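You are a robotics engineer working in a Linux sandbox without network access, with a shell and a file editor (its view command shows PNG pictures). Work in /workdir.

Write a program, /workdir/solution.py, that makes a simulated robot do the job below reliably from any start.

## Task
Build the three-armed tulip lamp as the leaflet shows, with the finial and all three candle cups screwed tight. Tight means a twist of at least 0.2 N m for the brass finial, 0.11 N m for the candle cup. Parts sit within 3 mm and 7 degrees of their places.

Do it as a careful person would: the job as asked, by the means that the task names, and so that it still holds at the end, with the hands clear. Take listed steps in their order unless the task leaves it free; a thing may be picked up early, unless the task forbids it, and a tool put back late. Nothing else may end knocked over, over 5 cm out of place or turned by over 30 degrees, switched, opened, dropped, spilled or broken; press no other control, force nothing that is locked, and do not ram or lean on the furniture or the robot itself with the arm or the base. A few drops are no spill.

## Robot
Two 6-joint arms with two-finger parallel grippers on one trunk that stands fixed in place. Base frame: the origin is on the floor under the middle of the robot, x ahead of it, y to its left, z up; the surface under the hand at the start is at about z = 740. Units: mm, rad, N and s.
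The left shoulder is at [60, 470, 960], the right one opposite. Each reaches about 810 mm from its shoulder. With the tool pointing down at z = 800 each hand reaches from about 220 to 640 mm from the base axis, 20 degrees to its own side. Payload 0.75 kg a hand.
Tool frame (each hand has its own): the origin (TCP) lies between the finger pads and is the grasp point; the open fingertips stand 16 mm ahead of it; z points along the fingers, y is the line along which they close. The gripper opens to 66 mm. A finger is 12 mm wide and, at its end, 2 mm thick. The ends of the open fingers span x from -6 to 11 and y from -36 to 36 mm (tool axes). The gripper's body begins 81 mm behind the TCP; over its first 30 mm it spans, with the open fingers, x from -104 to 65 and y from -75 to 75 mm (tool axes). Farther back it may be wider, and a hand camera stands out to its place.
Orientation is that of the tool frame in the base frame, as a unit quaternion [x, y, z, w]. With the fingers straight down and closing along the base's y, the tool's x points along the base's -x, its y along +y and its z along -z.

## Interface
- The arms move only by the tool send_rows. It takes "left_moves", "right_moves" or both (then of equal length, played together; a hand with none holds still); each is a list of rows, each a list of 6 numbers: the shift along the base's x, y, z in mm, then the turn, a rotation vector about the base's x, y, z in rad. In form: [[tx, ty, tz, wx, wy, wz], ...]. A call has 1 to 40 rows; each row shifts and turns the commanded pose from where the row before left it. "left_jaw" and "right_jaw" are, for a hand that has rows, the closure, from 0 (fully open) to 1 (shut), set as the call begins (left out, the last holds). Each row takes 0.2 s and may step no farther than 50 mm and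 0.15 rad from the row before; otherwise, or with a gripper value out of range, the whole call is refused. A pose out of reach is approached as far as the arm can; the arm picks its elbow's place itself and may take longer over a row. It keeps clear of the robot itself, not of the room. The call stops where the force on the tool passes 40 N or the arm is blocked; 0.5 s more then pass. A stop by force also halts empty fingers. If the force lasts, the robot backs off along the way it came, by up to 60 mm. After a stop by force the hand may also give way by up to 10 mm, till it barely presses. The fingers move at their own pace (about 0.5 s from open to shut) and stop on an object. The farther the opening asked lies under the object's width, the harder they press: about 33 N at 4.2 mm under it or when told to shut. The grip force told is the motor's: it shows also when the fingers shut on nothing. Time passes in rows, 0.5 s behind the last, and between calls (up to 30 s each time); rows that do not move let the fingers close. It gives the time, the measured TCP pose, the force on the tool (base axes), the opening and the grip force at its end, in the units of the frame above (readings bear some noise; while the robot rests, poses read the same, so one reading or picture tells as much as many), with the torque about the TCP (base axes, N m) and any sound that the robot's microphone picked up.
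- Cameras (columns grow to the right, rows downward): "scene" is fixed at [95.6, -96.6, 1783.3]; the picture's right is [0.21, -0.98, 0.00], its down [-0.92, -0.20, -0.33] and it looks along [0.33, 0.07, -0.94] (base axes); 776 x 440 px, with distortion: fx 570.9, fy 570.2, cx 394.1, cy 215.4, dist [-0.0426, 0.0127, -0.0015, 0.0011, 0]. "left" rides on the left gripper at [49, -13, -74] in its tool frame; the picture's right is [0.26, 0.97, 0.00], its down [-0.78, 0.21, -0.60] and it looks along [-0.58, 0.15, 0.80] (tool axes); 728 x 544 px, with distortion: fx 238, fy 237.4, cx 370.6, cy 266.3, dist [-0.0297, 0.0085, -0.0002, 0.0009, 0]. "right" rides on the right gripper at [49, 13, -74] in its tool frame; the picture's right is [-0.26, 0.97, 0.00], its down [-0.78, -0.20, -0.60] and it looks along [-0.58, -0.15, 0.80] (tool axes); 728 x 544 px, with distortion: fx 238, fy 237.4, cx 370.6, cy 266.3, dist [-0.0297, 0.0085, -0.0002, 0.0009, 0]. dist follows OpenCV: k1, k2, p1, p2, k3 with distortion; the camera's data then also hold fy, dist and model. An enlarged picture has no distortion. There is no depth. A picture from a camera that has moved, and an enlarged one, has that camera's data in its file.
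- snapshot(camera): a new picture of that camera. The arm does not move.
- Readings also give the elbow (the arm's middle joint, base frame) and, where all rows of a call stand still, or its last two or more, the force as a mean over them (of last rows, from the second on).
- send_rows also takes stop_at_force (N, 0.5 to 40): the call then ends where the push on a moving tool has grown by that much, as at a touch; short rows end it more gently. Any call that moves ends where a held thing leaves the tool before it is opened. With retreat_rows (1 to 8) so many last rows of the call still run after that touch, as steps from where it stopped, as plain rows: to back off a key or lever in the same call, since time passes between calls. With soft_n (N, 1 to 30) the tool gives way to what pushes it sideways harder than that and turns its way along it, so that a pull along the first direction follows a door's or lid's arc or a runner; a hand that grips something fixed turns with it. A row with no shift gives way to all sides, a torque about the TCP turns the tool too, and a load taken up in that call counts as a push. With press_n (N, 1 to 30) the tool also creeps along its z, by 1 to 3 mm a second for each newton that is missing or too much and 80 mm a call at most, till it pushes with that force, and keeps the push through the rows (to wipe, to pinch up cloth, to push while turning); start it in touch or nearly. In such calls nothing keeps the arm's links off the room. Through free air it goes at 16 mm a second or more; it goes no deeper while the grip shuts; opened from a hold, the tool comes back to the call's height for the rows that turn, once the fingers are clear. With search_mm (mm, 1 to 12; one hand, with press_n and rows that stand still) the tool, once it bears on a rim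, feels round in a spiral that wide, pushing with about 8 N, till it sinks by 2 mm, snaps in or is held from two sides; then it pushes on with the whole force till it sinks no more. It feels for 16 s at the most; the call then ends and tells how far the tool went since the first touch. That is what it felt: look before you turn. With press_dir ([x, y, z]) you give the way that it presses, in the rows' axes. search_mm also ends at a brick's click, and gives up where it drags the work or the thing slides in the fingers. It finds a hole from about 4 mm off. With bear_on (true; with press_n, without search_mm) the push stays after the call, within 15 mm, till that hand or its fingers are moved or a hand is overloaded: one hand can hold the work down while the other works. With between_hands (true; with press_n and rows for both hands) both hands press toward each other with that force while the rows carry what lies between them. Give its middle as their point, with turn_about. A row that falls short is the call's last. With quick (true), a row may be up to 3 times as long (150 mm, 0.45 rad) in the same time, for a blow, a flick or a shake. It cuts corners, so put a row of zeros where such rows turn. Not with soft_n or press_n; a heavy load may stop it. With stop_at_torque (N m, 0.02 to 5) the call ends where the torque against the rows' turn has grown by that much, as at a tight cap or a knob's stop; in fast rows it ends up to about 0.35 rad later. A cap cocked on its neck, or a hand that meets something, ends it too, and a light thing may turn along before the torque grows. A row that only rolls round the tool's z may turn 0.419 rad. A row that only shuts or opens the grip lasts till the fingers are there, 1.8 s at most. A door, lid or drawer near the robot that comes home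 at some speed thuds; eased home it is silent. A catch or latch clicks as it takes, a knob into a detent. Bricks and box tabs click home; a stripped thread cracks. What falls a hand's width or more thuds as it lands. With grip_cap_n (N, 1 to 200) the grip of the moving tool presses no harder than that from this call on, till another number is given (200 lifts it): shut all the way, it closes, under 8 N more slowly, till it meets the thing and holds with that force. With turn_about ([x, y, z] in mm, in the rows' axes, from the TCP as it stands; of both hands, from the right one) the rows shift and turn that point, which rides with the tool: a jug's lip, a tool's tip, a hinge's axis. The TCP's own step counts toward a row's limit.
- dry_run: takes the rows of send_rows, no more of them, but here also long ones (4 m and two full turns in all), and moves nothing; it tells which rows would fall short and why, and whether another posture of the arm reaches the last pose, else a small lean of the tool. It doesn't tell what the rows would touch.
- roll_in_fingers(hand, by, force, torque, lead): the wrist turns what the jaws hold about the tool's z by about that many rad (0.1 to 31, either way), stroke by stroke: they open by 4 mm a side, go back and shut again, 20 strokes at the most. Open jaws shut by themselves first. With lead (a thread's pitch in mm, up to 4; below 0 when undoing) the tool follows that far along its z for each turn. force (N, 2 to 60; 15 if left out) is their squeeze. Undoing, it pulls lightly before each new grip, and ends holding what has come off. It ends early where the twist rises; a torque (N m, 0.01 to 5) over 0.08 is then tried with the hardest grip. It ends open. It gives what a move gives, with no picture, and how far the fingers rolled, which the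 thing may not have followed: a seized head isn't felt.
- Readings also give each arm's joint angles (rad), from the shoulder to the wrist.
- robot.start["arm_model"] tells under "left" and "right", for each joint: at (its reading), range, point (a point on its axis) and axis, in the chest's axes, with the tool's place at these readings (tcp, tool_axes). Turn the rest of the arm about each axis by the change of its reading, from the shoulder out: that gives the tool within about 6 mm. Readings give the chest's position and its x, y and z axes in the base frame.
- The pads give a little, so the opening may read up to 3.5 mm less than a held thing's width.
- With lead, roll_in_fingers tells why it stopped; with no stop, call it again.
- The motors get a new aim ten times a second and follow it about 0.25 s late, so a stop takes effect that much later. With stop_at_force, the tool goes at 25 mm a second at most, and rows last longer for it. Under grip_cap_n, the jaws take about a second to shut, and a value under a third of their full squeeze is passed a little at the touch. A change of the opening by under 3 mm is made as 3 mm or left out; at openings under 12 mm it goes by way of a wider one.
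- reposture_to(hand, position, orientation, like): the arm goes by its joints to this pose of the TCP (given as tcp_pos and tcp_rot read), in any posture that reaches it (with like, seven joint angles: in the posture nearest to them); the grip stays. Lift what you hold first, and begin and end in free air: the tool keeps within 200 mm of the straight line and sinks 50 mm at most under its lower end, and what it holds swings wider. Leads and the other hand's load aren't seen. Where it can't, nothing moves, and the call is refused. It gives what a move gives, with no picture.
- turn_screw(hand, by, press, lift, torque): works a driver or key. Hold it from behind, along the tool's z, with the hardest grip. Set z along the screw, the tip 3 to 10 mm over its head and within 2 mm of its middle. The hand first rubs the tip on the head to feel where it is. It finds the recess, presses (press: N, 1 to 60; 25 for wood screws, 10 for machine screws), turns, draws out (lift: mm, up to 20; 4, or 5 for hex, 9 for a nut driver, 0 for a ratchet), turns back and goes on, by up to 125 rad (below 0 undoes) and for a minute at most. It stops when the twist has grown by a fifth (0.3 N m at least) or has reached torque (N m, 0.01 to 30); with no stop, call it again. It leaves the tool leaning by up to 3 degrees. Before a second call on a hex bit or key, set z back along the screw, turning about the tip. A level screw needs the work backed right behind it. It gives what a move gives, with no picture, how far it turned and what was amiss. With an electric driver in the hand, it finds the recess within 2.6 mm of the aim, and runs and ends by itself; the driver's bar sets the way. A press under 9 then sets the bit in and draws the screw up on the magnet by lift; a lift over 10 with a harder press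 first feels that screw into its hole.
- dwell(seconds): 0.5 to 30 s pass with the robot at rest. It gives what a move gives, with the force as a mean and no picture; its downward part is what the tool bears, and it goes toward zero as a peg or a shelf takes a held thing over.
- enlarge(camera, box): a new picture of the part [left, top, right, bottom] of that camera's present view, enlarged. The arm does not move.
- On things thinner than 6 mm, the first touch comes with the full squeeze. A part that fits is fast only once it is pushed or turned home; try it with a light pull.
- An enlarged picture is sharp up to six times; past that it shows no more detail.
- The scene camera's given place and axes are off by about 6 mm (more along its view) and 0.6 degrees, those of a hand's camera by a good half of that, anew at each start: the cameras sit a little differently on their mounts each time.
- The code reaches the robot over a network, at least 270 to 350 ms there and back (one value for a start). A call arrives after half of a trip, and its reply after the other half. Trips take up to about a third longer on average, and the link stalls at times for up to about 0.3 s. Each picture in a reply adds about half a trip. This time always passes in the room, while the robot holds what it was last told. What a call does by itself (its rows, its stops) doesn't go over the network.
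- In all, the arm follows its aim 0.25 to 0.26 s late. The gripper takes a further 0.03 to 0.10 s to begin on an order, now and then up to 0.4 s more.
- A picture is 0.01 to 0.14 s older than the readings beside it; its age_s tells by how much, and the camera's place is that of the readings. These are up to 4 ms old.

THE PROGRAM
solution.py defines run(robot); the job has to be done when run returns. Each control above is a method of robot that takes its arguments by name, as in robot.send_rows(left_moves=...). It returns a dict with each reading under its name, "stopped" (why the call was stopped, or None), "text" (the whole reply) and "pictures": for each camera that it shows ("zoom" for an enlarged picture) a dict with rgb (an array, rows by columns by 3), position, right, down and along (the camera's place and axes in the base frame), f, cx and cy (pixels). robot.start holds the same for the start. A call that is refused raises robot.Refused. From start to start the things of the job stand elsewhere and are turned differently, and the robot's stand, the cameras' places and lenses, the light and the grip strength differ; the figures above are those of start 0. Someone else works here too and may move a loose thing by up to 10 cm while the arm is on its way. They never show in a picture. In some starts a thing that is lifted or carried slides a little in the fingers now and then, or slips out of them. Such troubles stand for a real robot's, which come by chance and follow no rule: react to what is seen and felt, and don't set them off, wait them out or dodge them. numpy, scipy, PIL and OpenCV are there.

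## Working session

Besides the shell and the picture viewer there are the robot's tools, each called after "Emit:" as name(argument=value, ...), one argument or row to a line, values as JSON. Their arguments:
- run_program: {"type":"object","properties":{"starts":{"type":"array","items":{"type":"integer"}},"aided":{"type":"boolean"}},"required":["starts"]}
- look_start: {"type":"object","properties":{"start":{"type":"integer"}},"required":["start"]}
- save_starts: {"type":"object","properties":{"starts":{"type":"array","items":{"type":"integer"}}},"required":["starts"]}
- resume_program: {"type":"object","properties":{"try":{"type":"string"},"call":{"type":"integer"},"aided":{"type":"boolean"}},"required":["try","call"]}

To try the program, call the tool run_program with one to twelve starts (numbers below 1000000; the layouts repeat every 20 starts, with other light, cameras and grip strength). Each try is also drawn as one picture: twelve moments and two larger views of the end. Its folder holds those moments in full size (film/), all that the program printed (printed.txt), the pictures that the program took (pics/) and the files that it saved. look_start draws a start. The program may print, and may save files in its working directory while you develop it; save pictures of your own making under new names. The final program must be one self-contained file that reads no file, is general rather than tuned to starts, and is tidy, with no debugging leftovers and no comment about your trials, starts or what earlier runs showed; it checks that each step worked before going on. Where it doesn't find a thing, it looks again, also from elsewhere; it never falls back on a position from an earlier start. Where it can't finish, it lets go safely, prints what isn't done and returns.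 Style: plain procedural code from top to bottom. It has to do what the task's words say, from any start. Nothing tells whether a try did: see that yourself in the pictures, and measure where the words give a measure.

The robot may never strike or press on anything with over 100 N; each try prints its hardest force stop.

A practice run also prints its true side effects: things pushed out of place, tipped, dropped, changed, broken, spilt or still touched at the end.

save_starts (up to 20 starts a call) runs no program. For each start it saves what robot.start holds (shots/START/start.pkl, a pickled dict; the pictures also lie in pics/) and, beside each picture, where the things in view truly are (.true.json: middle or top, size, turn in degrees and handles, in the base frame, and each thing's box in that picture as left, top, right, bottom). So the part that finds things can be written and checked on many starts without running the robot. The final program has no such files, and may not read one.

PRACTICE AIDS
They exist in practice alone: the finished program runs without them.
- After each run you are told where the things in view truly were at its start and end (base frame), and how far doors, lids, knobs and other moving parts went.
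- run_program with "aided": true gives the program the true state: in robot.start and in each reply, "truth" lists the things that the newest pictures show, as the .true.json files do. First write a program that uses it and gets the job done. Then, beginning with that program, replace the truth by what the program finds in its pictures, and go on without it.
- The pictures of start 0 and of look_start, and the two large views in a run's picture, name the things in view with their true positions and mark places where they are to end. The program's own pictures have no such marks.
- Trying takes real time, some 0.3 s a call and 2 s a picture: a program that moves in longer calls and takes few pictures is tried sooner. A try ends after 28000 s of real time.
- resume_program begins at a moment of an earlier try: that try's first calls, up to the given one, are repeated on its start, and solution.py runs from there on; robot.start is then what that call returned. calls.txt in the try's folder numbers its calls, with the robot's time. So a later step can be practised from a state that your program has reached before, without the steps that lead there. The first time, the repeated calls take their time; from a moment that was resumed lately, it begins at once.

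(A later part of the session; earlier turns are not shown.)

```bash
cd /workdir && cat src/e_arm.py src/f_see.py
```

```text
# ---------------------------------------------------------------- moving the arms
# Joint vectors q are readings. A hand's error model turns them into the true pose of its tool:
# six joint offsets, a shift of the whole arm, and a small remainder that changes with the posture.

JOINTS = [0, 1, 3, 4, 5, 6]
SCALE = np.array([1, 1, 1, 200, 200, 200.0])


class Trouble(Exception):
    """A step did not work."""


def new_hand(robot, side, slot):
    model, chest = robot.start['arm_model'][side], np.round(robot.start['chest position'])
    rest = pose(model['tcp'] + chest, Rotation.from_matrix(np.transpose(model['tool_axes'])).as_matrix())
    picture = robot.start['pictures'][side]
    gains = colour_balance(picture['rgb'])
    view = view_of(picture, gains)
    told_mount = inv(rest) @ view['told']
    hand = dict(robot=robot, side=side, slot=slot, rest=rest, at=np.array(model['at'])[JOINTS],
                points=np.array(model['point'])[JOINTS] + chest, axes=unit(np.array(model['axis'])[JOINTS]),
                limits=np.array(model['range'])[JOINTS], error=np.zeros(15), command=rest, way=np.zeros(6),
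                friction=np.ones(6), lag_doubt=np.tile(np.diag([0.003 ** 2, 0.2 ** 2]), (6, 1, 1)),
                gains=gains, lens={key: view[key] for key in ('f', 'centre', 'size')},
                told_mount=told_mount, mount=told_mount, held=None)
    take_reading(hand, robot.start)
    hand['seen_at'] = hand['q']
    return hand


def forward(hand, q):
    """The tool's pose at these joint angles, and its step for each joint."""
    R, p, axes, points = np.eye(3), np.zeros(3), [], []
    for axis, point, angle in zip(hand['axes'], hand['points'], q - hand['at']):
        axes.append(R @ axis)
        points.append(R @ point + p)
        R = R @ turn(axis * angle)
        p = points[-1] - R @ point
    T = pose(p, R) @ hand['rest']
    return T, np.vstack([np.cross(axes, T[:3, 3] - points).T, np.transpose(axes)])


def inverse(hand, T, q):
    """The joint angles near q that come closest to the pose T, and by how much they miss it."""
    for _ in range(25):
        at, J = forward(hand, q)
        miss, J = step_between(at, T) * SCALE, J * SCALE[:, None]
        if np.linalg.norm(miss) < 0.01:
            break
        step = np.linalg.solve(J.T @ J + (1 + 3 * np.linalg.norm(miss)) * np.eye(6), J.T @ miss)
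        q = q + step * min(1, 0.4 / abs(step).max())
    return q, np.linalg.norm(miss)


def tool_pose(hand, q=None):
    T = forward(hand, (hand['q'] if q is None else q) + hand['error'][:6])[0]
    return nudged(pose(hand['error'][6:9]) @ T, hand['error'][9:])


def joints_for(hand, T, near=None):
    """The readings at which the tool truly has the pose T; None if the arm can't go there with ease."""
    offsets, shift, rest = np.split(hand['error'], [6, 9])
    goal = pose(-shift) @ T @ inv(nudged(pose(), rest))
    wrist = carry(goal, (0, 0, -200)) - hand['points'][1]
    if np.linalg.norm(wrist) > 600:
        return None
    if near is None:
        bearing, sense = np.arctan2(wrist[1], wrist[0]), hand['axes'][0, 2]
        near = np.array([sense * bearing, 0.1, 1.3, 0, 1.5, sense * wrap(bearing - yaw_of(T) + np.pi)])
    q, miss = inverse(hand, goal, near + offsets)
    q = q - offsets
    inside = (q > hand['limits'][:, 0] + 0.04).all() and (q < hand['limits'][:, 1] - 0.04).all()
    return q if miss < 0.1 and inside and q[2] > 0.45 and q[4] > 0.25 else None


def take_reading(hand, reply):
    side = hand['side']
    read = pose(reply[side + '_tcp_pos'], Rotation.from_quat(reply[side + '_tcp_rot']).as_matrix())
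    angles = np.array(reply[side + '_joint angles'])[JOINTS]
    at, J = forward(hand, angles)
    weight = np.repeat([1 / 0.1, 1 / 0.0007], 3)
    A, b = np.vstack([J * weight[:, None], np.eye(6) / 0.0006]), np.r_[step_between(at, read) * weight, np.zeros(6)]
    hand['q'] = angles + np.linalg.lstsq(A, b, rcond=None)[0]
    hand['width'] = reply[side + '_grip_width']


def sag_and_band(hand, q):
    """A moving joint trails its command by the sag plus or minus the band of its friction."""
    T, J = forward(hand, q)
    arm = (lever(T[:3, 3], carry(T, (0, 0, -150))) @ J)[2, 1] / 500
    return np.array([0, 6.5 + 32 * arm, -6.5, 0, 0, 0]) / 1000, np.array([3, 5.7 + 16 * abs(arm), 6.7, 2.3, 3.3, 3]) / 1000


def lead(hand, q, way):
    sag, band = sag_and_band(hand, q)
    return sag + way * band * hand['friction']


def rows_to(hand, goal):
    """Rows that take the command to the goal; they are rounded as the robot rounds them."""
    step = step_between(hand['command'], goal)
    count = int(max(np.linalg.norm(step[:3]) / 48, np.linalg.norm(step[3:]) / 0.145)) + 1
    row = np.r_[(step[:3] / count).round(1), (step[3:] / count).round(4)]
    for _ in range(count):
        hand['command'] = moved(hand['command'], row)
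    return [row.tolist()] * count


def forget_command(hand):
    """After a stop the command lies wherever the robot left it; it is found again while moving."""
    hand['command'], hand['way'] = forward(hand, hand['q'])[0], np.zeros(6)
    hand['lag_doubt'][:, 0, 0] += 0.02 ** 2


def send(hand, rows, **options):
    for k in range(0, len(rows), 40):
        reply = hand['robot'].send_rows(**{hand['side'] + '_moves': rows[k:k + 40]}, **options)
        take_reading(hand, reply)
        if reply['stopped']:
            forget_command(hand)
            raise Trouble(f"the {hand['side']} hand was stopped: {reply['stopped']}")
    return reply


def learn_lag(hand, goal, travel):
    """Shares what each joint fell short by between a shift of its command and its friction."""
    band, shift = sag_and_band(hand, goal)[1], np.zeros(6)
    for j in np.flatnonzero(abs(hand['way']) == 1):
        doubt, h = hand['lag_doubt'][j], np.array([1, hand['way'][j] * band[j]])
        doubt += np.diag([0.0004 ** 2 + min(0.01 * travel, 0.004) ** 2, 0.01 ** 2])
        gain = doubt @ h / (h @ doubt @ h + 0.0005 ** 2)
        shift[j], more = gain * (goal[j] - hand['q'][j])
        hand['friction'][j] = np.clip(hand['friction'][j] + more, 0.3, 2.5)
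        doubt -= np.outer(gain, h @ doubt)
    hand['command'] = moved(hand['command'], -forward(hand, goal)[1] @ shift)


def follow(hand, path, free=True):
    """Leads the joints along a path of joint vectors, one a row. In free air it learns their lag."""
    rows, before, start = [], hand['q'], hand['q']
    for q in path:
        hand['way'] = np.where(abs(q - before) > 2e-4, np.sign(q - before), hand['way'] if rows else 0)
        rows += rows_to(hand, forward(hand, q + lead(hand, q, hand['way']))[0])
        before = q
    send(hand, rows + [[0.0] * 6])
    if free:
        learn_lag(hand, before, abs(before - start).max())


def straight(hand, q, T, end, pace):
    """Joint vectors from q to end, which is the pose T, along which the tool goes straight by pace mm a row."""
    A = tool_pose(hand, q)
    count = int(1.4 * max(np.linalg.norm(T[:3, 3] - A[:3, 3]) / pace, abs(end - q).max() / (0.005 * pace))) + 1
    path = []
    for t in np.arange(1, count) / count:
        t = t * t * (3 - 2 * t)
        guess = q + t * (end - q)
        at = pose(A[:3, 3] + t * (T[:3, 3] - A[:3, 3]), tool_pose(hand, guess)[:3, :3])
        exact = joints_for(hand, at, guess)
        path.append(guess if exact is None else exact)
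    return path + [end]


def miss_of(hand, T, point=(0, 0, 0)):
    """How far a point that rides with the tool is from where it would be at the pose T."""
    return carry(T, point) - carry(tool_pose(hand), point)


def move(hand, T, pace=20.0, free=True):
    """Moves the tool straight to the true pose T nearby."""
    end = joints_for(hand, T, hand['q'])
    if end is None:
        raise Trouble(f"the {hand['side']} hand can't reach {T[:3, 3].round()}")
    follow(hand, straight(hand, hand['q'], T, end, pace), free)


def settle(hand, T, within, point=(0, 0, 0)):
    """Corrects until the point is that near to its place sideways, and nearly so in height."""
    for _ in range(6):
        if np.linalg.norm(miss_of(hand, T, point) * (1, 1, 0.4)) < within:
            return
        move(hand, T)


def set_jaw(hand, width, squeeze=200):
    send(hand, [[0.0] * 6], grip_cap_n=squeeze, **{hand['side'] + '_jaw': float(np.clip(1 - width / 66, 0, 1))})


# ---------------------------------------------------------------- keeping track of the things
# One Kalman filter holds the errors of both arms and the poses of all things, so that every
# picture places what it shows and calibrates the arm that took it. A thing is 'loose' on the
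# table, 'built' into the lamp, or 'held'; the pose of a held thing is given in the tool's frame.

ARM_SPREAD = np.array([0.012, 0.015, 0.015, 0.05, 0.06, 0.07, 15, 15, 15, 0.8, 0.8, 0.8, 0.003, 0.003, 0.003])
PLATFORM = ((-200, -620, 700), (170, 620, 826))
WORK_AREA = np.array([(180, -760), (760, 520)])


def new_world(robot):
    hands = {side: new_hand(robot, side, slice(15 * i, 15 * i + 15)) for i, side in enumerate(('left', 'right'))}
    doubt = np.diag(np.tile(ARM_SPREAD, 2) ** 2)
    for hand in hands.values():
        G = np.zeros((3, 30))
        G[:, hand['slot']] = error_steps(hand)[:3]
        doubt -= doubt @ G.T @ np.linalg.solve(G @ doubt @ G.T + 6 ** 2 * np.eye(3), G @ doubt)
    return dict(hands=hands, doubt=doubt, things=[], emptied=[])


def error_steps(hand):
    """How each of the arm's errors moves its tool."""
    T, J = forward(hand, hand['q'] + hand['error'][:6])
    return np.hstack([J, np.eye(6)[:, :3], both(T)])


def camera_pose(hand, tool=None):
    return (tool_pose(hand) if tool is None else tool) @ hand['mount']


def things_of(world, state, kind=None):
    return [thing for thing in world['things'] if thing['state'] == state and kind in (None, thing['kind'])]


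def standing(world):
    return [thing for thing in world['things'] if thing['state'] != 'held']


def cloud_of(thing):
    return carry(thing['pose'], PARTS[thing['kind']]['cloud'])


def middle_of(thing):
    return carry(thing['pose'], PARTS[thing['kind']]['middle'])


def enter(world, kind, state, T, spread, base=None):
    """Adds a thing that is known to within spread, either by itself or on a base that it moves with."""
    doubt, n = world['doubt'], len(world['doubt'])
    G = np.zeros((6, n))
    if base is not None:
        G[:, base['slot']] = lever(base['pose'][:3, 3], T[:3, 3])
    world['doubt'] = np.block([[doubt, doubt @ G.T], [G @ doubt, G @ doubt @ G.T + np.diag(np.square(spread))]])
    thing = dict(kind=kind, state=state, pose=T, slot=slice(n, n + 6))
    world['things'].append(thing)
    return thing


def forget(world, thing):
    world['things'] = [other for other in world['things'] if other is not thing]
    gone = thing['slot']
    world['doubt'] = np.delete(np.delete(world['doubt'], gone, 0), gone, 1)
    for other in world['things']:
        if other['slot'].start > gone.start:
            other['slot'] = slice(other['slot'].start - 6, other['slot'].stop - 6)


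def loosen(world, things, spread, about):
    """These things may have shifted and turned together about a point, by about spread."""
    G = np.zeros((len(world['doubt']), 6))
    for thing in things:
        G[thing['slot']] = lever(about, thing['pose'][:3, 3])
    world['doubt'] = world['doubt'] + G @ np.diag(np.square(spread)) @ G.T


def racks(world):
    """The corners of the racks' blocks, each with the pose that it stands in."""
    stands = world['emptied'] + [thing for thing in things_of(world, 'loose') if thing['kind'] in RACKS]
    return [(P, thing['pose']) for thing in stands for P in RACKS[thing['kind']][1]]


def scenery(world, hand, tool=None, without=None):
    """Everything that may hide a thing from this hand's camera, in that camera's frame."""
    back, to_tool = inv(camera_pose(hand, tool)), inv(hand['mount'])
    items = finger_items(hand['width'], to_tool)
    items += [(hull(P), 'wood', back @ T) for P, T in racks(world) + [(corners(*PLATFORM), pose())]]
    placed = [(thing, back @ thing['pose']) for thing in standing(world)]
    if hand['held']:
        placed.append((hand['held'], to_tool @ hand['held']['pose']))
    return items + [(s, m, T) for thing, T in placed if thing is not without for s, m, _ in PARTS[thing['kind']]['items']]


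def photograph(world, hand, points=None, margin=10.0):
    """A new view: the whole picture, or enlarged around these points of the room."""
    robot, side = hand['robot'], hand['side']
    if points is None:
        picture = robot.snapshot(camera=side)['pictures'][side]
    else:
        lens, C = hand['lens'], carry(inv(camera_pose(hand)), points)
        uv = np.clip(project(lens, C), 0, lens['size'])
        scale = lens['f'] / max(np.median(C[:, 2]), 40)
        part_of = np.clip(((np.ptp(uv, axis=0) + 2 * margin * scale) / lens['size']).max(), max(0.2, scale / 7), 0.9)
        size = np.rint(part_of * lens['size'])
        corner = np.clip(np.rint((uv.min(0) + uv.max(0) - size) / 2), 0, lens['size'] - size)
        picture = robot.enlarge(camera=side, box=[int(v) for v in np.r_[corner, corner + size]])['pictures']['zoom']
    view = view_of(picture, hand['gains'])
    hand['q'] = inverse(hand, view['told'] @ inv(hand['told_mount']), hand['q'])[0]
    keep = np.exp(-np.linalg.norm((hand['q'] - hand['seen_at']) * (1, 1, 1, 0.5, 0.5, 0.3)))
    hand['seen_at'] = hand['q']
    rest = slice(hand['slot'].start + 9, hand['slot'].stop)
    hand['error'][9:] *= keep
    world['doubt'][rest] *= keep
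    world['doubt'][:, rest] *= keep
    world['doubt'][rest, rest] += (1 - keep ** 2) * np.diag(ARM_SPREAD[9:] ** 2)
    return view


def find_mount(hand, views):
    """The camera's true place on the gripper, from where it sees the fingers."""
    told, doubt = inv(hand['told_mount']), np.diag(np.square([3, 3, 4.5, 0.007, 0.007, 0.007]))
    results = [refine(view, finger_items(hand['width']), told, (), told, doubt, (16, 12, 8, 6, 4, 2, 1.3, 1)) for view in views]
    hand['mount'] = inv(max(results, key=lambda result: result['share'])['pose'])


def fit_noise(view, T, part):
    """What a fit of a part at the pose T is off by even in a perfect picture."""
    at = carry(T, part['middle'])
    along, distance = unit(at) @ T[:3, :3], np.linalg.norm(at)
    blur = 0.06 + 0.3 * distance / view['f']
    noise = np.diag(np.square([blur] * 3 + [0.005 + 0.7 * blur / part['radius']] * 3))
    noise[:3, :3] += np.outer(along, along) * (distance * (0.002 + blur / part['radius'])) ** 2
    return lever(part['middle'], np.zeros(3)) @ noise @ lever(part['middle'], np.zeros(3)).T


def match(world, hand, view, thing):
    """Fits a thing near where it is expected in the view."""
    part, T = PARTS[thing['kind']], thing['pose']
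    expected = inv(hand['mount'] if thing['state'] == 'held' else camera_pose(hand)) @ T
    G = np.zeros((6, len(world['doubt'])))
    G[:, thing['slot']] = np.eye(6)
    if thing['state'] != 'held':
        G[:, hand['slot']] = -lever(tool_pose(hand)[:3, 3], T[:3, 3]) @ error_steps(hand)
    G = both(T).T @ G
    doubt = G @ world['doubt'] @ G.T + fit_noise(view, expected, part)
    result = best_fit(view, part['items'], part['middle'], expected, doubt, scenery(world, hand, without=thing))
    return dict(result, G=G, doubt=doubt)


def learn(world, result):
    hold = np.linalg.inv(result['doubt'])
    spread = world['doubt'] @ result['G'].T
    change = spread @ hold @ result['step']
    world['doubt'] -= spread @ (hold - hold @ np.linalg.solve(result['information'] + hold, hold)) @ spread.T
    world['doubt'] = (world['doubt'] + world['doubt'].T) / 2
    for hand in world['hands'].values():
        hand['error'] += change[hand['slot']]
    for thing in world['things']:
        thing['pose'] = moved(thing['pose'], change[thing['slot']])


def observe(world, hand, view, thing, least=0.4):
    """Looks for a thing where it is expected and learns from it; tells whether it is there."""
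    result = match(world, hand, view, thing)
    found = result['count'] >= 30 and result['share'] >= least and result['surprise'] < 6
    if found:
        learn(world, result)
    return found


def observe_moved(world, hand, view, thing, along, spread, about, least=0.35):
    """Like observe, for a thing that has most likely stayed put but may have moved by spread, along with others."""
    before, still = world['doubt'], match(world, hand, view, thing)
    loosen(world, along, spread, about)
    result = match(world, hand, view, thing)
    if result['share'] < still['share'] + 0.04 and still['surprise'] < 3.5:
        world['doubt'], result = before, still
    if result['count'] < 30 or result['share'] < least or result['surprise'] > 6:
        world['doubt'] = before
        return False
    learn(world, result)
    return True


def visible(world, hand, view, thing, tool=None):
    """The share of a thing's outline that is neither hidden nor outside the picture."""
    items, T = PARTS[thing['kind']]['items'], inv(camera_pose(hand, tool)) @ thing['pose']
    if carry(T, PARTS[thing['kind']]['middle'])[2] < 40:
        return 0.0
    seen = sum(len(X) for _, X, _, _ in drawn(view, items, T, scenery(world, hand, tool, thing)))
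    return seen and seen / sum(len(X) for _, X, _, _ in drawn(dict(view, f=1.0, centre=view['size'] / 2), items, T))


def review(world, hand, view):
    """Checks the things nearby against a whole picture, and forgets loose ones that are gone."""
    eye = camera_pose(hand)[:3, 3]
    for thing in sorted(standing(world), key=lambda thing: np.linalg.norm(middle_of(thing) - eye)):
        if np.linalg.norm(middle_of(thing) - eye) < 380 and visible(world, hand, view, thing) > 0.7:
            if not observe(world, hand, view, thing, 0.3) and thing['state'] == 'loose':
                forget(world, thing)


def missing(world, kind):
    return PARTS[kind]['count'] - sum(thing['kind'] == kind for thing in world['things'])


def standing_spread(kind):
    give = 0.02 if kind in RACKS else 0.002
    return 20, 20, 0.5 if kind in RACKS else 0.1, give, give, 0.2 if PARTS[kind]['period'] else 0.001


def guesses(world, hand, view, kind, way):
    """Poses of a part of this kind near where a line of sight points, each after its score."""
    part, camera, others = PARTS[kind], camera_pose(hand), scenery(world, hand)
    z = RACKS[kind][0] if kind in RACKS else TABLE
    way = camera[:3, :3] @ way
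    distance = (z + part['middle'][2] - camera[2, 3]) / min(way[2], -0.01)
    at = camera[:3, 3] + distance * way
    if way[2] > -0.55 or distance > 420 or (at[:2] < WORK_AREA[0]).any() or (at[:2] > WORK_AREA[1]).any():
        return []
    out = []
    for yaw in np.arange(0, part['period'] or 0.1, deg(15)):
        T = inv(camera) @ upright(*at, yaw) @ pose(-part['middle'])
        for score, T in slide(view, part['items'], T, others, (12 + part['radius']) * view['f'] / distance):
            middle = carry(camera @ T, part['middle']) - camera[:3, 3]
            middle = camera[:3, 3] + middle * (at[2] - camera[2, 3]) / middle[2]
            out.append((score, kind, upright(*middle, yaw) @ pose(-part['middle'])))
    return sorted(out, key=lambda guess: -guess[0])[:2]


def confirm(world, hand, view, candidates):
    """Tries candidates against an enlarged picture and takes the best for a new thing if it fits well."""
    plausible = []
    for _, kind, T in candidates:
        thing = enter(world, kind, 'loose', T, standing_spread(kind))
        result = match(world, hand, view, thing)
        if result['share'] > 0.3 and visible(world, hand, view, thing) > 0.6:
            if PARTS[kind]['period']:
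                thing['pose'] = T @ upright(0, 0, 0, result['step'][5])
            plausible.append(thing)
        forget(world, thing)
    if not plausible:
        return
    close, best = photograph(world, hand, np.vstack([cloud_of(thing) for thing in plausible]), 20), (0.5, None)
    for guess in plausible:
        thing = enter(world, guess['kind'], 'loose', guess['pose'], standing_spread(guess['kind']))
        result = match(world, hand, close, thing)
        forget(world, thing)
        if result['surprise'] < 5 and result['share'] > best[0] and vacant(world, guess['kind'], camera_pose(hand) @ result['pose']):
            best = result['share'], thing, result
    if best[1]:
        enter(world, best[1]['kind'], 'loose', best[1]['pose'], standing_spread(best[1]['kind']))
        learn(world, best[2])


def search(world, hand, view, kinds):
    """Looks in a whole picture for missing parts, wherever their colour shows and no known thing explains it."""
    for material in dict.fromkeys(PARTS[kind]['material'] for kind in kinds if missing(world, kind)):
        like = cv2.GaussianBlur(likeness(view, material), (0, 0), 4)
        seeds = np.argwhere((like == ndimage.maximum_filter(like, 25)) & (like > 0.4))
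        mass = cv2.GaussianBlur(like, (0, 0), 15)
        tried = []
        for seed in seeds[np.argsort(-mass[tuple(seeds.T)])]:
            way = unit(ray(view, seed[::-1]))
            if any(np.linalg.norm(seed - other) < 14 for other in tried):
                continue
            tried.append(seed)
            if blocked(np.zeros((1, 3)), way[None], solids_of(scenery(world, hand)), 5, 600, 0)[0]:
                continue
            candidates = [guess for kind in kinds if PARTS[kind]['material'] == material and missing(world, kind)
                          for guess in guesses(world, hand, view, kind, way) if guess[0] > 0.4 and vacant(world, *guess[1:])]
            confirm(world, hand, view, sorted(candidates, key=lambda guess: -guess[0])[:3])


def vacant(world, kind, T):
    middle = carry(T, PARTS[kind]['middle'])
    return all(np.linalg.norm(cloud_of(thing) - middle, axis=1).min() > 14 and
               np.linalg.norm((middle_of(thing) - middle)[:2]) > 22 for thing in standing(world))
```

```bash
cd /workdir && cat src/g_plan.py src/h_job.py src/z_dev.py
```

```text
# ---------------------------------------------------------------- planning moves

def box_cloud(lo, hi, gap):
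    axes = [np.linspace(a, b, int((b - a) / gap) + 2) for a, b in zip(lo, hi)]
    return np.stack(np.meshgrid(*axes), -1).reshape(-1, 3)


def obstacles(world, without=()):
    """Points on everything that the hand must keep clear of: things, racks, the leaflet and the robot's platform."""
    clouds = [cloud_of(thing) for thing in standing(world) if not any(thing is other for other in without)]
    clouds += [carry(T, box_cloud(P.min(0), P.max(0), 9)) for P, T in racks(world)]
    (_, y0, _), (x1, y1, z1) = PLATFORM
    clouds += [box_cloud((x1 - 90, y0, z1), (x1, y1, z1), 12), box_cloud((x1, y0, TABLE), (x1, y1, z1), 12)]
    candles = [thing['pose'][:3, 3] for thing in world['emptied'] + things_of(world, 'loose') if thing['kind'] == 'candle']
    if candles:
        x, y, _ = np.median(candles, 0)
        board = box_cloud((x + 65, y - 230, TABLE), (x + 65, y + 200, TABLE + 340), 14)
        clouds.append(board + np.outer(board[:, 2] - TABLE, (0.38, 0, 0)))
    return np.vstack(clouds)


def clearance(hulls, T, points):
    """The gap between the gripper at the pose T and the nearest of the points, up to 40 mm."""
    X, gap = carry(inv(T), points), 40.0
    X = X[np.linalg.norm(X, axis=1) < 260]
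    for P, planes in hulls:
        near = X[((X > P.min(0) - gap) & (X < P.max(0) + gap)).all(1)]
        if len(near):
            gap = min(gap, (near @ planes[:, :3].T + planes[:, 3]).max(1).min())
    return gap


def lowest(hulls, T):
    return min(carry(T, P)[:, 2].min() for P, _ in hulls)


def moving_hulls(hand):
    hulls = gripper_hulls(hand['width'])
    if hand['held']:
        P = cloud_of(hand['held'])
        hulls.append((P, ConvexHull(P).equations))
    return hulls


def awkwardness(hand, T, rise, hulls, points):
    """How unwelcome it is to bring the tool down by rise to the pose T; infinite if that can't be done."""
    gap = min(clearance(hulls, raised(T, h), points) for h in np.linspace(0, rise, 4))
    low = joints_for(hand, T) if gap > 1.5 and lowest(hulls, T) > TABLE + 1.5 else None
    high = None if low is None else joints_for(hand, raised(T, rise), low)
    if high is None:
        return np.inf
    stretch = max(0.95 - min(low[2], high[2]), 0)
    strain = max(abs(low[5]) - 2.5, 0) + max(low[4] - 2.0, 0) + max(0.7 - high[4], 0)
    return 40 / (gap + 2) + 20 * stretch ** 2 + 4 * strain + 0.5 * abs(low[3]) + 0.1 * abs(low[5])


def holding(kind, yaw, tilt):
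    """The tool's pose in the frame of a part that it holds."""
    R = pointing_down(yaw, tilt)
    return pose(PARTS[kind]['grip'] - R @ PARTS[kind]['pad'], R)


def opening_for(kind):
    return min(66.0, PARTS[kind]['width'] + 20)


def release_for(kind):
    return min(66.0, PARTS[kind]['width'] + 11)


def spins(kind):
    """The turns about its axis that leave a part as it was."""
    return np.arange(0, 2 * np.pi - 0.01, PARTS[kind]['period'] or deg(15))


def grips_for(world, hand, thing, goal=None, rise=0.0):
    """The ways to hold a thing in which it can be picked up and lowered by rise to the goal, best first."""
    kind, points, out = thing['kind'], obstacles(world, [thing]), []
    yaws = (0, np.pi) if kind == 'arm' else np.arange(0, 2 * np.pi - 0.01, deg(15))
    wide, narrow = gripper_hulls(opening_for(kind)), gripper_hulls(release_for(kind))
    for tilt in PARTS[kind]['tilts']:
        if out and 5 * abs(tilt) > min(cost for cost, _ in out):
            break
        grips = [holding(kind, yaw, tilt) for yaw in yaws]
        picks = [awkwardness(hand, thing['pose'] @ G, 60, wide, points) for G in grips]
        places = [0 if goal is None else awkwardness(hand, goal @ G, rise, narrow, points) for G in grips]
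        for yaw, G, cost in zip(yaws, grips, picks):
            alike = [c for other, c in zip(yaws, places) if abs(wrap(other - yaw - spins(kind))).min() < 0.01]
            out.append((cost + min(alike) + 5 * abs(tilt) + (3 * yaw if kind == 'arm' else 0), G))
    return [G for cost, G in sorted(out, key=lambda option: option[0]) if np.isfinite(cost)]


def best_spin(world, hand, goal, rise):
    """The turn about its axis in which the held part is best lowered to the goal."""
    kind, back = hand['held']['kind'], inv(hand['held']['pose'])
    points, hulls = obstacles(world), gripper_hulls(release_for(kind))
    costs = [awkwardness(hand, goal @ upright(0, 0, 0, spin) @ back, rise, hulls, points) for spin in spins(kind)]
    if not np.isfinite(min(costs)):
        raise Trouble(f'the {kind} is held so that it cannot be put in its place')
    return upright(0, 0, 0, spins(kind)[np.argmin(costs)])


def within_reach(hand, T, near):
    """The pose T and its joints, drawn toward the shoulder as far as needed to reach it."""
    outward = unit((T[:3, 3] - hand['points'][1]) * (1, 1, 0))
    for shift in (0, -15, 15, -30, 30, -50, 50, -80, -120):
        at = pose(shift * outward) @ T
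        q = joints_for(hand, at, near)
        if q is not None:
            return at, q
    return None, None


def travel(world, hand, T):
    """Takes the tool to the pose T: up, across and down, as low as is clear of everything."""
    start, end = tool_pose(hand), joints_for(hand, T)
    if end is None:
        raise Trouble(f"the {hand['side']} hand can't reach {T[:3, 3].round()}")
    points, hulls = obstacles(world), moving_hulls(hand)
    wanted = min(14, clearance(hulls, start, points) - 1, clearance(hulls, T, points) - 1)
    level = max(start[2, 3], T[2, 3])
    if np.linalg.norm(T[:3, 3] - start[:3, 3]) > 90:
        level = max(level, *(TABLE + 115 + at[2, 3] - lowest(hulls, at) for at in (start, T)))
    best, pace = (-np.inf, None), 18.0 if hand['held'] else 25.0
    for z in np.arange(level, max(level + 1, 1130), 18):
        up, over = within_reach(hand, raised(start, z - start[2, 3]), hand['q']), within_reach(hand, raised(T, z - T[2, 3]), end)
        if up[1] is None or over[1] is None:
            continue
        path = [hand['q']]
        for at, q in (up, over, (T, end)):
            if abs(q - path[-1]).max() > 0.003:
                path += straight(hand, path[-1], at, q, pace)
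        gap = min(clearance(hulls, tool_pose(hand, q), points) for q in path + [(a + b) / 2 for a, b in zip(path, path[1:])])
        best = max(best, (gap, path[1:] or [end]), key=lambda option: option[0])
        if gap >= wanted:
            break
    if best[0] < min(wanted, 3):
        raise Trouble(f"the {hand['side']} hand finds no clear way to {T[:3, 3].round()}")
    follow(hand, best[1])


def vantage(world, hand, T, targets):
    """A pose near T, and no lower, from which the camera sees the targets well."""
    points, hulls = obstacles(world), moving_hulls(hand)
    ahead, aside = unit(-T[:3, 0] * (1, 1, 0)), unit(T[:3, 1] * (1, 1, 0))
    options = []
    for rise in (0, 20, 45):
        for shift in (0 * ahead, 20 * ahead, 40 * ahead, 60 * ahead, 25 * aside, -25 * aside):
            at = pose(shift + rise * UP) @ T
            if clearance(hulls, at, points) > 5 and joints_for(hand, at) is not None:
                seen = np.mean([visible(world, hand, hand['lens'], thing, at) for thing in targets])
                options.append((seen - 0.004 * np.linalg.norm(shift) - 0.004 * rise, at))
    return max(options, key=lambda option: option[0])[1] if options else T


def park(world, hand):
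    T = pose((310, 410 * np.sign(hand['points'][1, 1]), 1000), pointing_down(0))
    if np.linalg.norm(miss_of(hand, T)) > 30:
        travel(world, hand, T)


def take_turn(world, side):
    """Parks the other hand and gives this one."""
    for hand in world['hands'].values():
        if hand['side'] != side:
            park(world, hand)
    return world['hands'][side]


# ---------------------------------------------------------------- looking round

# Where the hands look from: x, y (mirrored for the left hand), z, azimuth and tilt in degrees.
LOOKOUTS = [(360, -200, 960, 50, 0), (300, -330, 960, 0, 0), (480, -260, 990, 0, -10), (480, -460, 990, -20, -10),
            (300, -400, 960, 110, -10), (330, -480, 960, -40, 0), (330, -100, 960, 60, -10), (470, -150, 990, 20, -10),
            (280, -230, 960, -60, 0), (560, -350, 990, 20, 0)]


def lookout(world, hand, k):
    x, y, z, yaw, tilt = LOOKOUTS[k]
    mirror = -np.sign(hand['points'][1, 1])
    travel(world, hand, pose((x, mirror * y, z), pointing_down(deg(mirror * yaw), deg(tilt))))
    return photograph(world, hand)


def survey(world, side, kinds, least=0):
    """Looks round until no part of these kinds is missing."""
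    hand = take_turn(world, side)
    for k in range(len(LOOKOUTS)):
        if k >= least and not any(missing(world, kind) for kind in kinds):
            break
        view = lookout(world, hand, k)
        review(world, hand, view)
        search(world, hand, view, kinds)


# ---------------------------------------------------------------- picking up and putting down

def held_cloud(hand):
    return carry(tool_pose(hand), cloud_of(hand['held']))


def check_grip(world, hand, view):
    """Finds how the held part lies in the fingers now."""
    held = hand['held']
    part = PARTS[held['kind']]
    loosen(world, [held], (0.1, 0.05, 0.2, 0.001, 0.003, 0.001), part['pad'])
    if hand['width'] < part['width'] - 6 or not observe_moved(world, hand, view, held, [held], (2, 0.3, 4, 0.02, 0.1, 0.02), part['pad'], 0.3):
        raise Trouble(f"the {held['kind']} is not where it should be in the fingers")


def pick_up(world, hand, thing, goal=None, rise=0.0):
    """Grips a loose thing in a way that suits its goal."""
    kind, part = thing['kind'], PARTS[thing['kind']]
    grips = grips_for(world, hand, thing, goal, rise)
    if not grips:
        raise Trouble(f'there is no way to take the {kind}')
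    grip = grips[0]
    over = max(part['cloud'][:, 2].max() - lowest(gripper_hulls(66), grip), 0)
    set_jaw(hand, opening_for(kind))
    travel(world, hand, vantage(world, hand, raised(thing['pose'] @ grip, over + 20), [thing]))
    review(world, hand, photograph(world, hand))
    if not any(thing is other for other in world['things']) or not observe(world, hand, photograph(world, hand, cloud_of(thing)), thing):
        raise Trouble(f'the {kind} is no longer where it was')
    T = thing['pose'] @ grip
    travel(world, hand, raised(T, over + 6))
    settle(hand, raised(T, over + 6), 0.8)
    if over > 25:
        move(hand, raised(T, 12), 10)
    move(hand, T, 8)
    settle(hand, T, 0.6)
    set_jaw(hand, 0, part['squeeze'])
    if kind in RACKS:
        world['emptied'].append(dict(thing))
    in_hand = inv(tool_pose(hand)) @ thing['pose']
    in_hand[1, 3] -= carry(in_hand, part['grip'])[1]
    forget(world, thing)
    hand['held'] = enter(world, kind, 'held', in_hand, np.zeros(6))
    loosen(world, [hand['held']], (0.5, 0.25, 0.6, 0.006, 0.008, 0.015), part['pad'])
    check_grip(world, hand, photograph(world, hand, held_cloud(hand)))


def lift(hand, height):
    move(hand, raised(tool_pose(hand), height), 8, free=False)


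def let_go(world, hand, state, T, spread, base=None):
    """Opens the fingers and draws them off the part, which is expected to stay at the pose T."""
    held = hand['held']
    set_jaw(hand, release_for(held['kind']))
    forget(world, held)
    hand['held'] = None
    thing = enter(world, held['kind'], state, T, spread, base)
    rise = max(cloud_of(thing)[:, 2].max() - lowest(gripper_hulls(66), tool_pose(hand)), 0) + 14
    move(hand, raised(tool_pose(hand), rise), 10)
    return thing


def set_down(world, hand, T):
    """Stands the held part on the table at the pose T, from just over it."""
    kind, tool = hand['held']['kind'], T @ inv(hand['held']['pose'])
    move(hand, raised(tool, 5), 8)
    settle(hand, raised(tool, 5), 1.0)
    move(hand, raised(tool, -1), 4, free=False)
    thing = let_go(world, hand, 'loose', T, (2.5, 2.5, *standing_spread(kind)[2:]))
    set_jaw(hand, 66)
    travel(world, hand, vantage(world, hand, raised(tool_pose(hand), 15), [thing]))
    if not observe(world, hand, photograph(world, hand, cloud_of(thing)), thing):
        forget(world, thing)
        raise Trouble(f'the {kind} does not stand where it was put')
    return thing


# ---------------------------------------------------------------- building

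def lamp_axis(world):
    return things_of(world, 'built', 'foot')[0]['pose'][:3, 3]


def look_at_lamp(world, hand, targets):
    """Takes a close look at these parts of the lamp, which may have been nudged; tells whether the first is seen."""
    lamp = things_of(world, 'built')
    points = np.vstack([cloud_of(thing) for thing in targets])
    points = points[points[:, 2] > points[:, 2].max() - 75]
    view = photograph(world, hand, points)
    seen = observe_moved(world, hand, view, targets[0], lamp, (2.5, 2.5, 0, 0, 0, 0.04), lamp_axis(world))
    for thing in targets[1:]:
        observe(world, hand, view, thing)
    return seen


def lower(hand, T, start, end):
    """Lowers the tool in short steps from start to end over the pose T; gives the height that it gets to."""
    for height in np.linspace(start, end, int((start - end) / 6.5) + 2)[1:]:
        move(hand, raised(T, height), 4, free=False)
        reached = -miss_of(hand, T)[2]
        if reached > height + 2.2:
            break
    return reached


def insert(world, hand, base, seat, targets):
    """Brings the held part into its seat on the base (a screw: onto the start of its thread)."""
    held = hand['held']
    kind, entry = held['kind'], PARTS[held['kind']]['entry']
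    seat = seat @ best_spin(world, hand, base['pose'] @ seat, entry + 12)
    depth = entry - 2.5 if kind in TIGHT else -0.7
    for attempt in range(5):
        travel(world, hand, vantage(world, hand, raised(base['pose'] @ seat @ inv(held['pose']), entry + 12), targets))
        check_grip(world, hand, photograph(world, hand, held_cloud(hand)))
        if not look_at_lamp(world, hand, targets):
            continue
        T = base['pose'] @ seat @ inv(held['pose'])
        tip = carry(held['pose'], (0, 0, PARTS[kind]['cloud'][:, 2].min()))
        travel(world, hand, raised(T, entry + 10))
        for height, within in ((10, 0.6), (6, 0.4), (2.5, 0.3)):
            if height < 10:
                move(hand, raised(T, entry + height), 5)
            settle(hand, raised(T, entry + height), within, tip)
        reached = lower(hand, T, entry + 2.5, depth)
        if kind in TIGHT or reached < 1.8:
            return seat
        move(hand, raised(T, entry + 12), 8, free=False)
    raise Trouble(f'the {kind} does not go into its place')


TIGHT = {'finial': 0.2, 'cup': 0.11}


def screw(world, hand):
    kind = hand['held']['kind']
    for _ in range(6):
        reply = hand['robot'].roll_in_fingers(hand=hand['side'], by=31, force=15, torque=1.4 * TIGHT[kind], lead=1.25)
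        take_reading(hand, reply)
        forget_command(hand)
        _p(reply['text'][-1500:], _f(tool_pose(hand)[:3, 3]))
        photograph(world, hand)
        if 'twist' in reply['text']:
            break


def mount(world, kind, base, seat, targets):
    """Takes a loose part of this kind and fits it to the lamp."""
    hand = take_turn(world, PARTS[kind]['side'])
    thing = min(things_of(world, 'loose', kind), key=lambda thing: np.linalg.norm(middle_of(thing) - lamp_axis(world)))
    pick_up(world, hand, thing, base['pose'] @ seat, PARTS[kind]['entry'] + 12)
    lift(hand, 30)
    seat = insert(world, hand, base, seat, targets)
    _save(world, 'in_' + kind)
    if kind in TIGHT:
        screw(world, hand)
    else:
        check_grip(world, hand, photograph(world, hand, held_cloud(hand)))
        _p('SEATED', kind, _s(difference(base['pose'] @ seat, tool_pose(hand) @ hand['held']['pose'])))
    thing = let_go(world, hand, 'built', base['pose'] @ seat, PLAY[kind], base)
    loosen(world, things_of(world, 'built'), (0.5, 0.5, 0, 0, 0, 0.008), lamp_axis(world))
    set_jaw(hand, 66)
    travel(world, hand, vantage(world, hand, raised(tool_pose(hand), 5), [thing]))
    review(world, hand, photograph(world, hand))
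    seen = look_at_lamp(world, hand, [thing, base])
    _p('BUILT', kind, seen, _s(difference(base['pose'] @ seat, thing['pose'])))
    _save(world, 'done_' + kind)
    return thing


PLAY = {'bead': (0.4, 0.4, 0.2, 0.002, 0.002, 0.001), 'hub': (0.4, 0.4, 0.2, 0.003, 0.003, 0.04), 'finial': (0.2, 0.2, 0.4, 0.002, 0.002, 0.001),
        'arm': (0.7, 0.7, 0.3, 0.02, 0.02, 0.03), 'pan': (0.4, 0.4, 0.3, 0.004, 0.004, 0.001), 'cup': (0.2, 0.2, 0.4, 0.003, 0.003, 0.001),
        'candle': (0.5, 0.5, 1.0, 0.02, 0.02, 0.001), 'shade': (0.8, 0.8, 0.5, 0.01, 0.01, 0.001)}


def choose_site(world):
    """Where the lamp is to stand, and the direction of its first arm, so that both hands reach all its studs."""
    fixed = np.vstack([cloud_of(thing) for thing in things_of(world, 'loose', 'arm')] + [carry(T, P) for P, T in racks(world)])
    left, right = (world['hands'][side]['points'][1, :2] for side in ('left', 'right'))
    options = []
    for x in (275, 290, 305):
        for y in np.arange(-140, 20, 5):
            if np.linalg.norm(fixed[:, :2] - (x, y), axis=1).min() < 68 + 16:
                continue
            for yaw in deg(np.arange(15, 100, 5)):
                around = yaw + deg([0, 120, 240])
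                studs = (x, y) + 95 * np.c_[np.cos(around), np.sin(around)]
                far_left, far_right = (np.linalg.norm(studs - shoulder, axis=1).max() for shoulder in (left, right))
                options.append((far_left + 5 * max(far_right - 560, 0), (x, y, yaw)))
    return min(options)[1]


def move_foot(world, site):
    hand, foot = take_turn(world, 'right'), things_of(world, 'loose', 'foot')[0]
    goal = upright(site[0], site[1], TABLE)
    pick_up(world, hand, foot, goal, 80)
    goal = goal @ best_spin(world, hand, goal, 80)
    T = raised(tool_pose(hand), 10)
    move(hand, T, 4)
    settle(hand, T, 1.5)
    move(hand, raised(goal @ inv(hand['held']['pose']), 10), 8)
    foot = set_down(world, hand, goal)
    foot['state'] = 'built'
    _save(world, 'done_foot')
    return foot


def build(world):
    site = world.setdefault('site', choose_site(world))
    _p('site', _f(site, 2))
    built = lambda kind: things_of(world, 'built', kind)
    if not built('foot'):
        move_foot(world, site)
    foot = built('foot')[0]
    if not built('bead'):
        mount(world, 'bead', foot, pose((0, 0, 60)), [foot])
    if not built('hub'):
        mount(world, 'hub', foot, upright(0, 0, 88, site[2] - yaw_of(foot['pose'])), [foot] + built('bead'))
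    hub = built('hub')[0]
    if not built('finial'):
        mount(world, 'finial', foot, pose((0, 0, 120)), [hub, foot])
    for k in range(len(built('arm')), 3):
        mount(world, 'arm', hub, upright(0, 0, 0, k * deg(120)) @ pose((24, 0, 20)), [hub])
    for arm in built('arm')[len(built('pan')):]:
        mount(world, 'pan', arm, pose((71, 0, 21)), [arm])
    for arm, pan in list(zip(built('arm'), built('pan')))[len(built('cup')):]:
        mount(world, 'cup', arm, pose((71, 0, 24)), [pan, arm])
    for cup in built('cup')[len(built('candle')):]:
        mount(world, 'candle', cup, pose((0, 0, 16)), [cup])
    for cup, candle in list(zip(built('cup'), built('candle')))[len(built('shade')):]:
        mount(world, 'shade', cup, pose((0, 0, 16)), [cup, candle])


def run(robot):
    world = new_world(robot)
    for side in ('left', 'right'):
        hand = take_turn(world, side)
        find_mount(hand, [lookout(world, hand, k) for k in (1, 0)])
        survey(world, side, [kind for kind in PARTS if PARTS[kind]['side'] == side], 5)
    _save(world, 'survey')
    report(world)
    try:
        build(world)
    finally:
        report(world)


# ================================================================ development only
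import pickle as _pk, time as _tm, os as _os, traceback as _tb
_D = dict(n=0, t=0.0, shots=0, log=None, sheet=[])
def _p(*a):
    if _D['log'] is None: _D['log'] = open('dev.txt', 'w')
    print('[%d %.0fs]' % (_D['n'], _D['t']), *a, file=_D['log'], flush=True)
def _f(v, n=1): return '(' + ' '.join('%.*f' % (n, x) for x in np.ravel(v)) + ')'
def _s(v): return _f(v[:3], 2) + _f(np.array(v[3:]) * 1000, 0)
class _Log:
    def __init__(s, robot):
        s._r = robot; s.start = robot.start; s.Refused = robot.Refused; s.f = open('log.pkl', 'wb')
    def __getattr__(s, name):
        fn = getattr(s._r, name)
        def call(**kw):
            _D['n'] += 1
            r = fn(**kw); _D['t'] = r.get('t', _D['t'])
            if name in ('snapshot', 'enlarge'): _D['pics'] = _D.get('pics', 0) + 1
            _pk.dump((_D['n'], name, kw, {k: v for k, v in r.items() if k != 'pictures'}), s.f); s.f.flush()
            odd = [k for k in r if ' ' in k and 'joint' not in k and 'chest' not in k]
            if (odd and name != 'enlarge') or r.get('stopped'): _p('REPLY', name, r.get('stopped'), {k: r[k] for k in odd})
            return r
        return call
def _overlay(view, items, T, others, label):
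    im = np.clip(view['image'][..., ::-1], 0, 255).astype(np.uint8)
    d = drawn(view, items, T, others)
    _D['shots'] += 1
    if not d: return
    uv = np.vstack([project(view, carry(T, X)) for _, X, _, _ in d])
    lo = np.maximum(uv.min(0) - 20, 0).astype(int); hi = np.minimum(uv.max(0) + 20, view['size']).astype(int)
    k = 400 / (hi - lo).max(); im = cv2.resize(im[lo[1]:hi[1], lo[0]:hi[0]], None, fx=k, fy=k, interpolation=cv2.INTER_CUBIC)
    for m, X, N, outer in d:
        uv = project(view, carry(T, X)); o, s = edges_across(view, m, uv, unit((N @ T[:3, :3].T)[:, :2]), outer, 3)
        for p, g in zip(uv, (s * np.exp(-0.5 * (o / 1.2) ** 2)).max(1)):
            cv2.circle(im, tuple(int(x) for x in np.rint(((p - lo + 0.5) * k - 0.5) * 16)), 15, (255, 0, 0) if g > 0.2 else (0, 0, 255), -1, cv2.LINE_AA, 4)
    out = np.zeros((400, 400, 3), np.uint8); im = im[::-1, ::-1][:400, :400]; out[:im.shape[0], :im.shape[1]] = im
    cv2.putText(out, label, (2, 13), 0, 0.45, (0, 255, 255), 1)
    _os.makedirs('fits', exist_ok=True)
    cv2.imwrite('fits/%04d_%s.jpg' % (_D['shots'], '_'.join(label.split()[:2])), out)
_view_of = view_of
def view_of(picture, gains):
    return dict(_view_of(picture, gains), index=_D.get('pics', 0), gains=gains)
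_scenery = scenery
def scenery(world, hand, tool=None, without=None):
    _D['scene'] = (dict(things=[t for t in world['things'] if t is not without], emptied=world['emptied']),
                   dict(hand, robot=None, held=None if hand['held'] is without else hand['held']))
    return _scenery(world, hand, tool, without)
_best_fit = best_fit
def best_fit(view, items, middle, expected, doubt, others):
    r = _best_fit(view, items, middle, expected, doubt, others)
    kind = next((k for k in PARTS if PARTS[k]['items'] is items), '?')
    import sys
    who = sys._getframe(1).f_code.co_name
    if who == 'match': who = sys._getframe(2).f_code.co_name
    if who.startswith('observe'): who = sys._getframe(3).f_code.co_name
    label = '%d %s %s z%.1f sh%.2f n%d su%.1f' % (_D['n'], kind, who, view['f'] / 238, r['share'], r['count'], r['surprise'])
    _p('   fit#%d' % (_D['shots'] + 1), label, _s(r['step']))
    _overlay(view, items, r['pose'], others, label)
    if 'ff' not in _D: _D['ff'] = open('fits.pkl', 'wb')
    _pk.dump(dict(no=_D['shots'], label=label, kind=kind, who=who, index=view['index'], gains=view['gains'], expected=expected, doubt=doubt, scene=_D['scene'], result=r), _D['ff']); _D['ff'].flush()
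    return r
_follow = follow
def follow(hand, path, free=True):
    _follow(hand, path, free)
    T = tool_pose(hand, path[-1])
    _p('  move', hand['side'][0], len(path), 'free' if free else 'touch', _f(T[:3, 3]), 'miss', _s(step_between(tool_pose(hand), T)), 'F', _f(hand.get('force', [0]), 0))
_take_reading = take_reading
def take_reading(hand, reply):
    _take_reading(hand, reply); hand['force'] = reply[hand['side'] + '_ft_force']
def report(world):
    for hand in world['hands'].values():
        _p(hand['side'], 'error', _f(hand['error'][:6] * 1000, 0), _f(hand['error'][6:9]), _s(hand['error'][9:]), 'friction', _f(hand['friction'], 2), 'mount', _s(difference(hand['told_mount'], hand['mount'])))
    for t in world['things']:
        _p(t['kind'], t['state'], _f(middle_of(t)), 'z %.1f yaw %.0f lean %.1f' % (t['pose'][2, 3], np.degrees(yaw_of(t['pose'])), np.degrees(lean_of(t['pose']))))
    print('missing', {k: missing(world, k) for k in PARTS if missing(world, k)}, 't', _D['t'], 'calls', _D['n'], 'cpu', round(_tm.process_time()))
def _save(world, tag):
    w = dict(world, hands={s: dict(h, robot=None) for s, h in world['hands'].items()})
    _pk.dump(w, open('state_%04d_%s.pkl' % (_D['n'], tag), 'wb'))
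_run = run
def run(robot):
    try:
        _run(_Log(robot))
    except Exception:
        _p(_tb.format_exc()); print(_tb.format_exc()[-700:])
```

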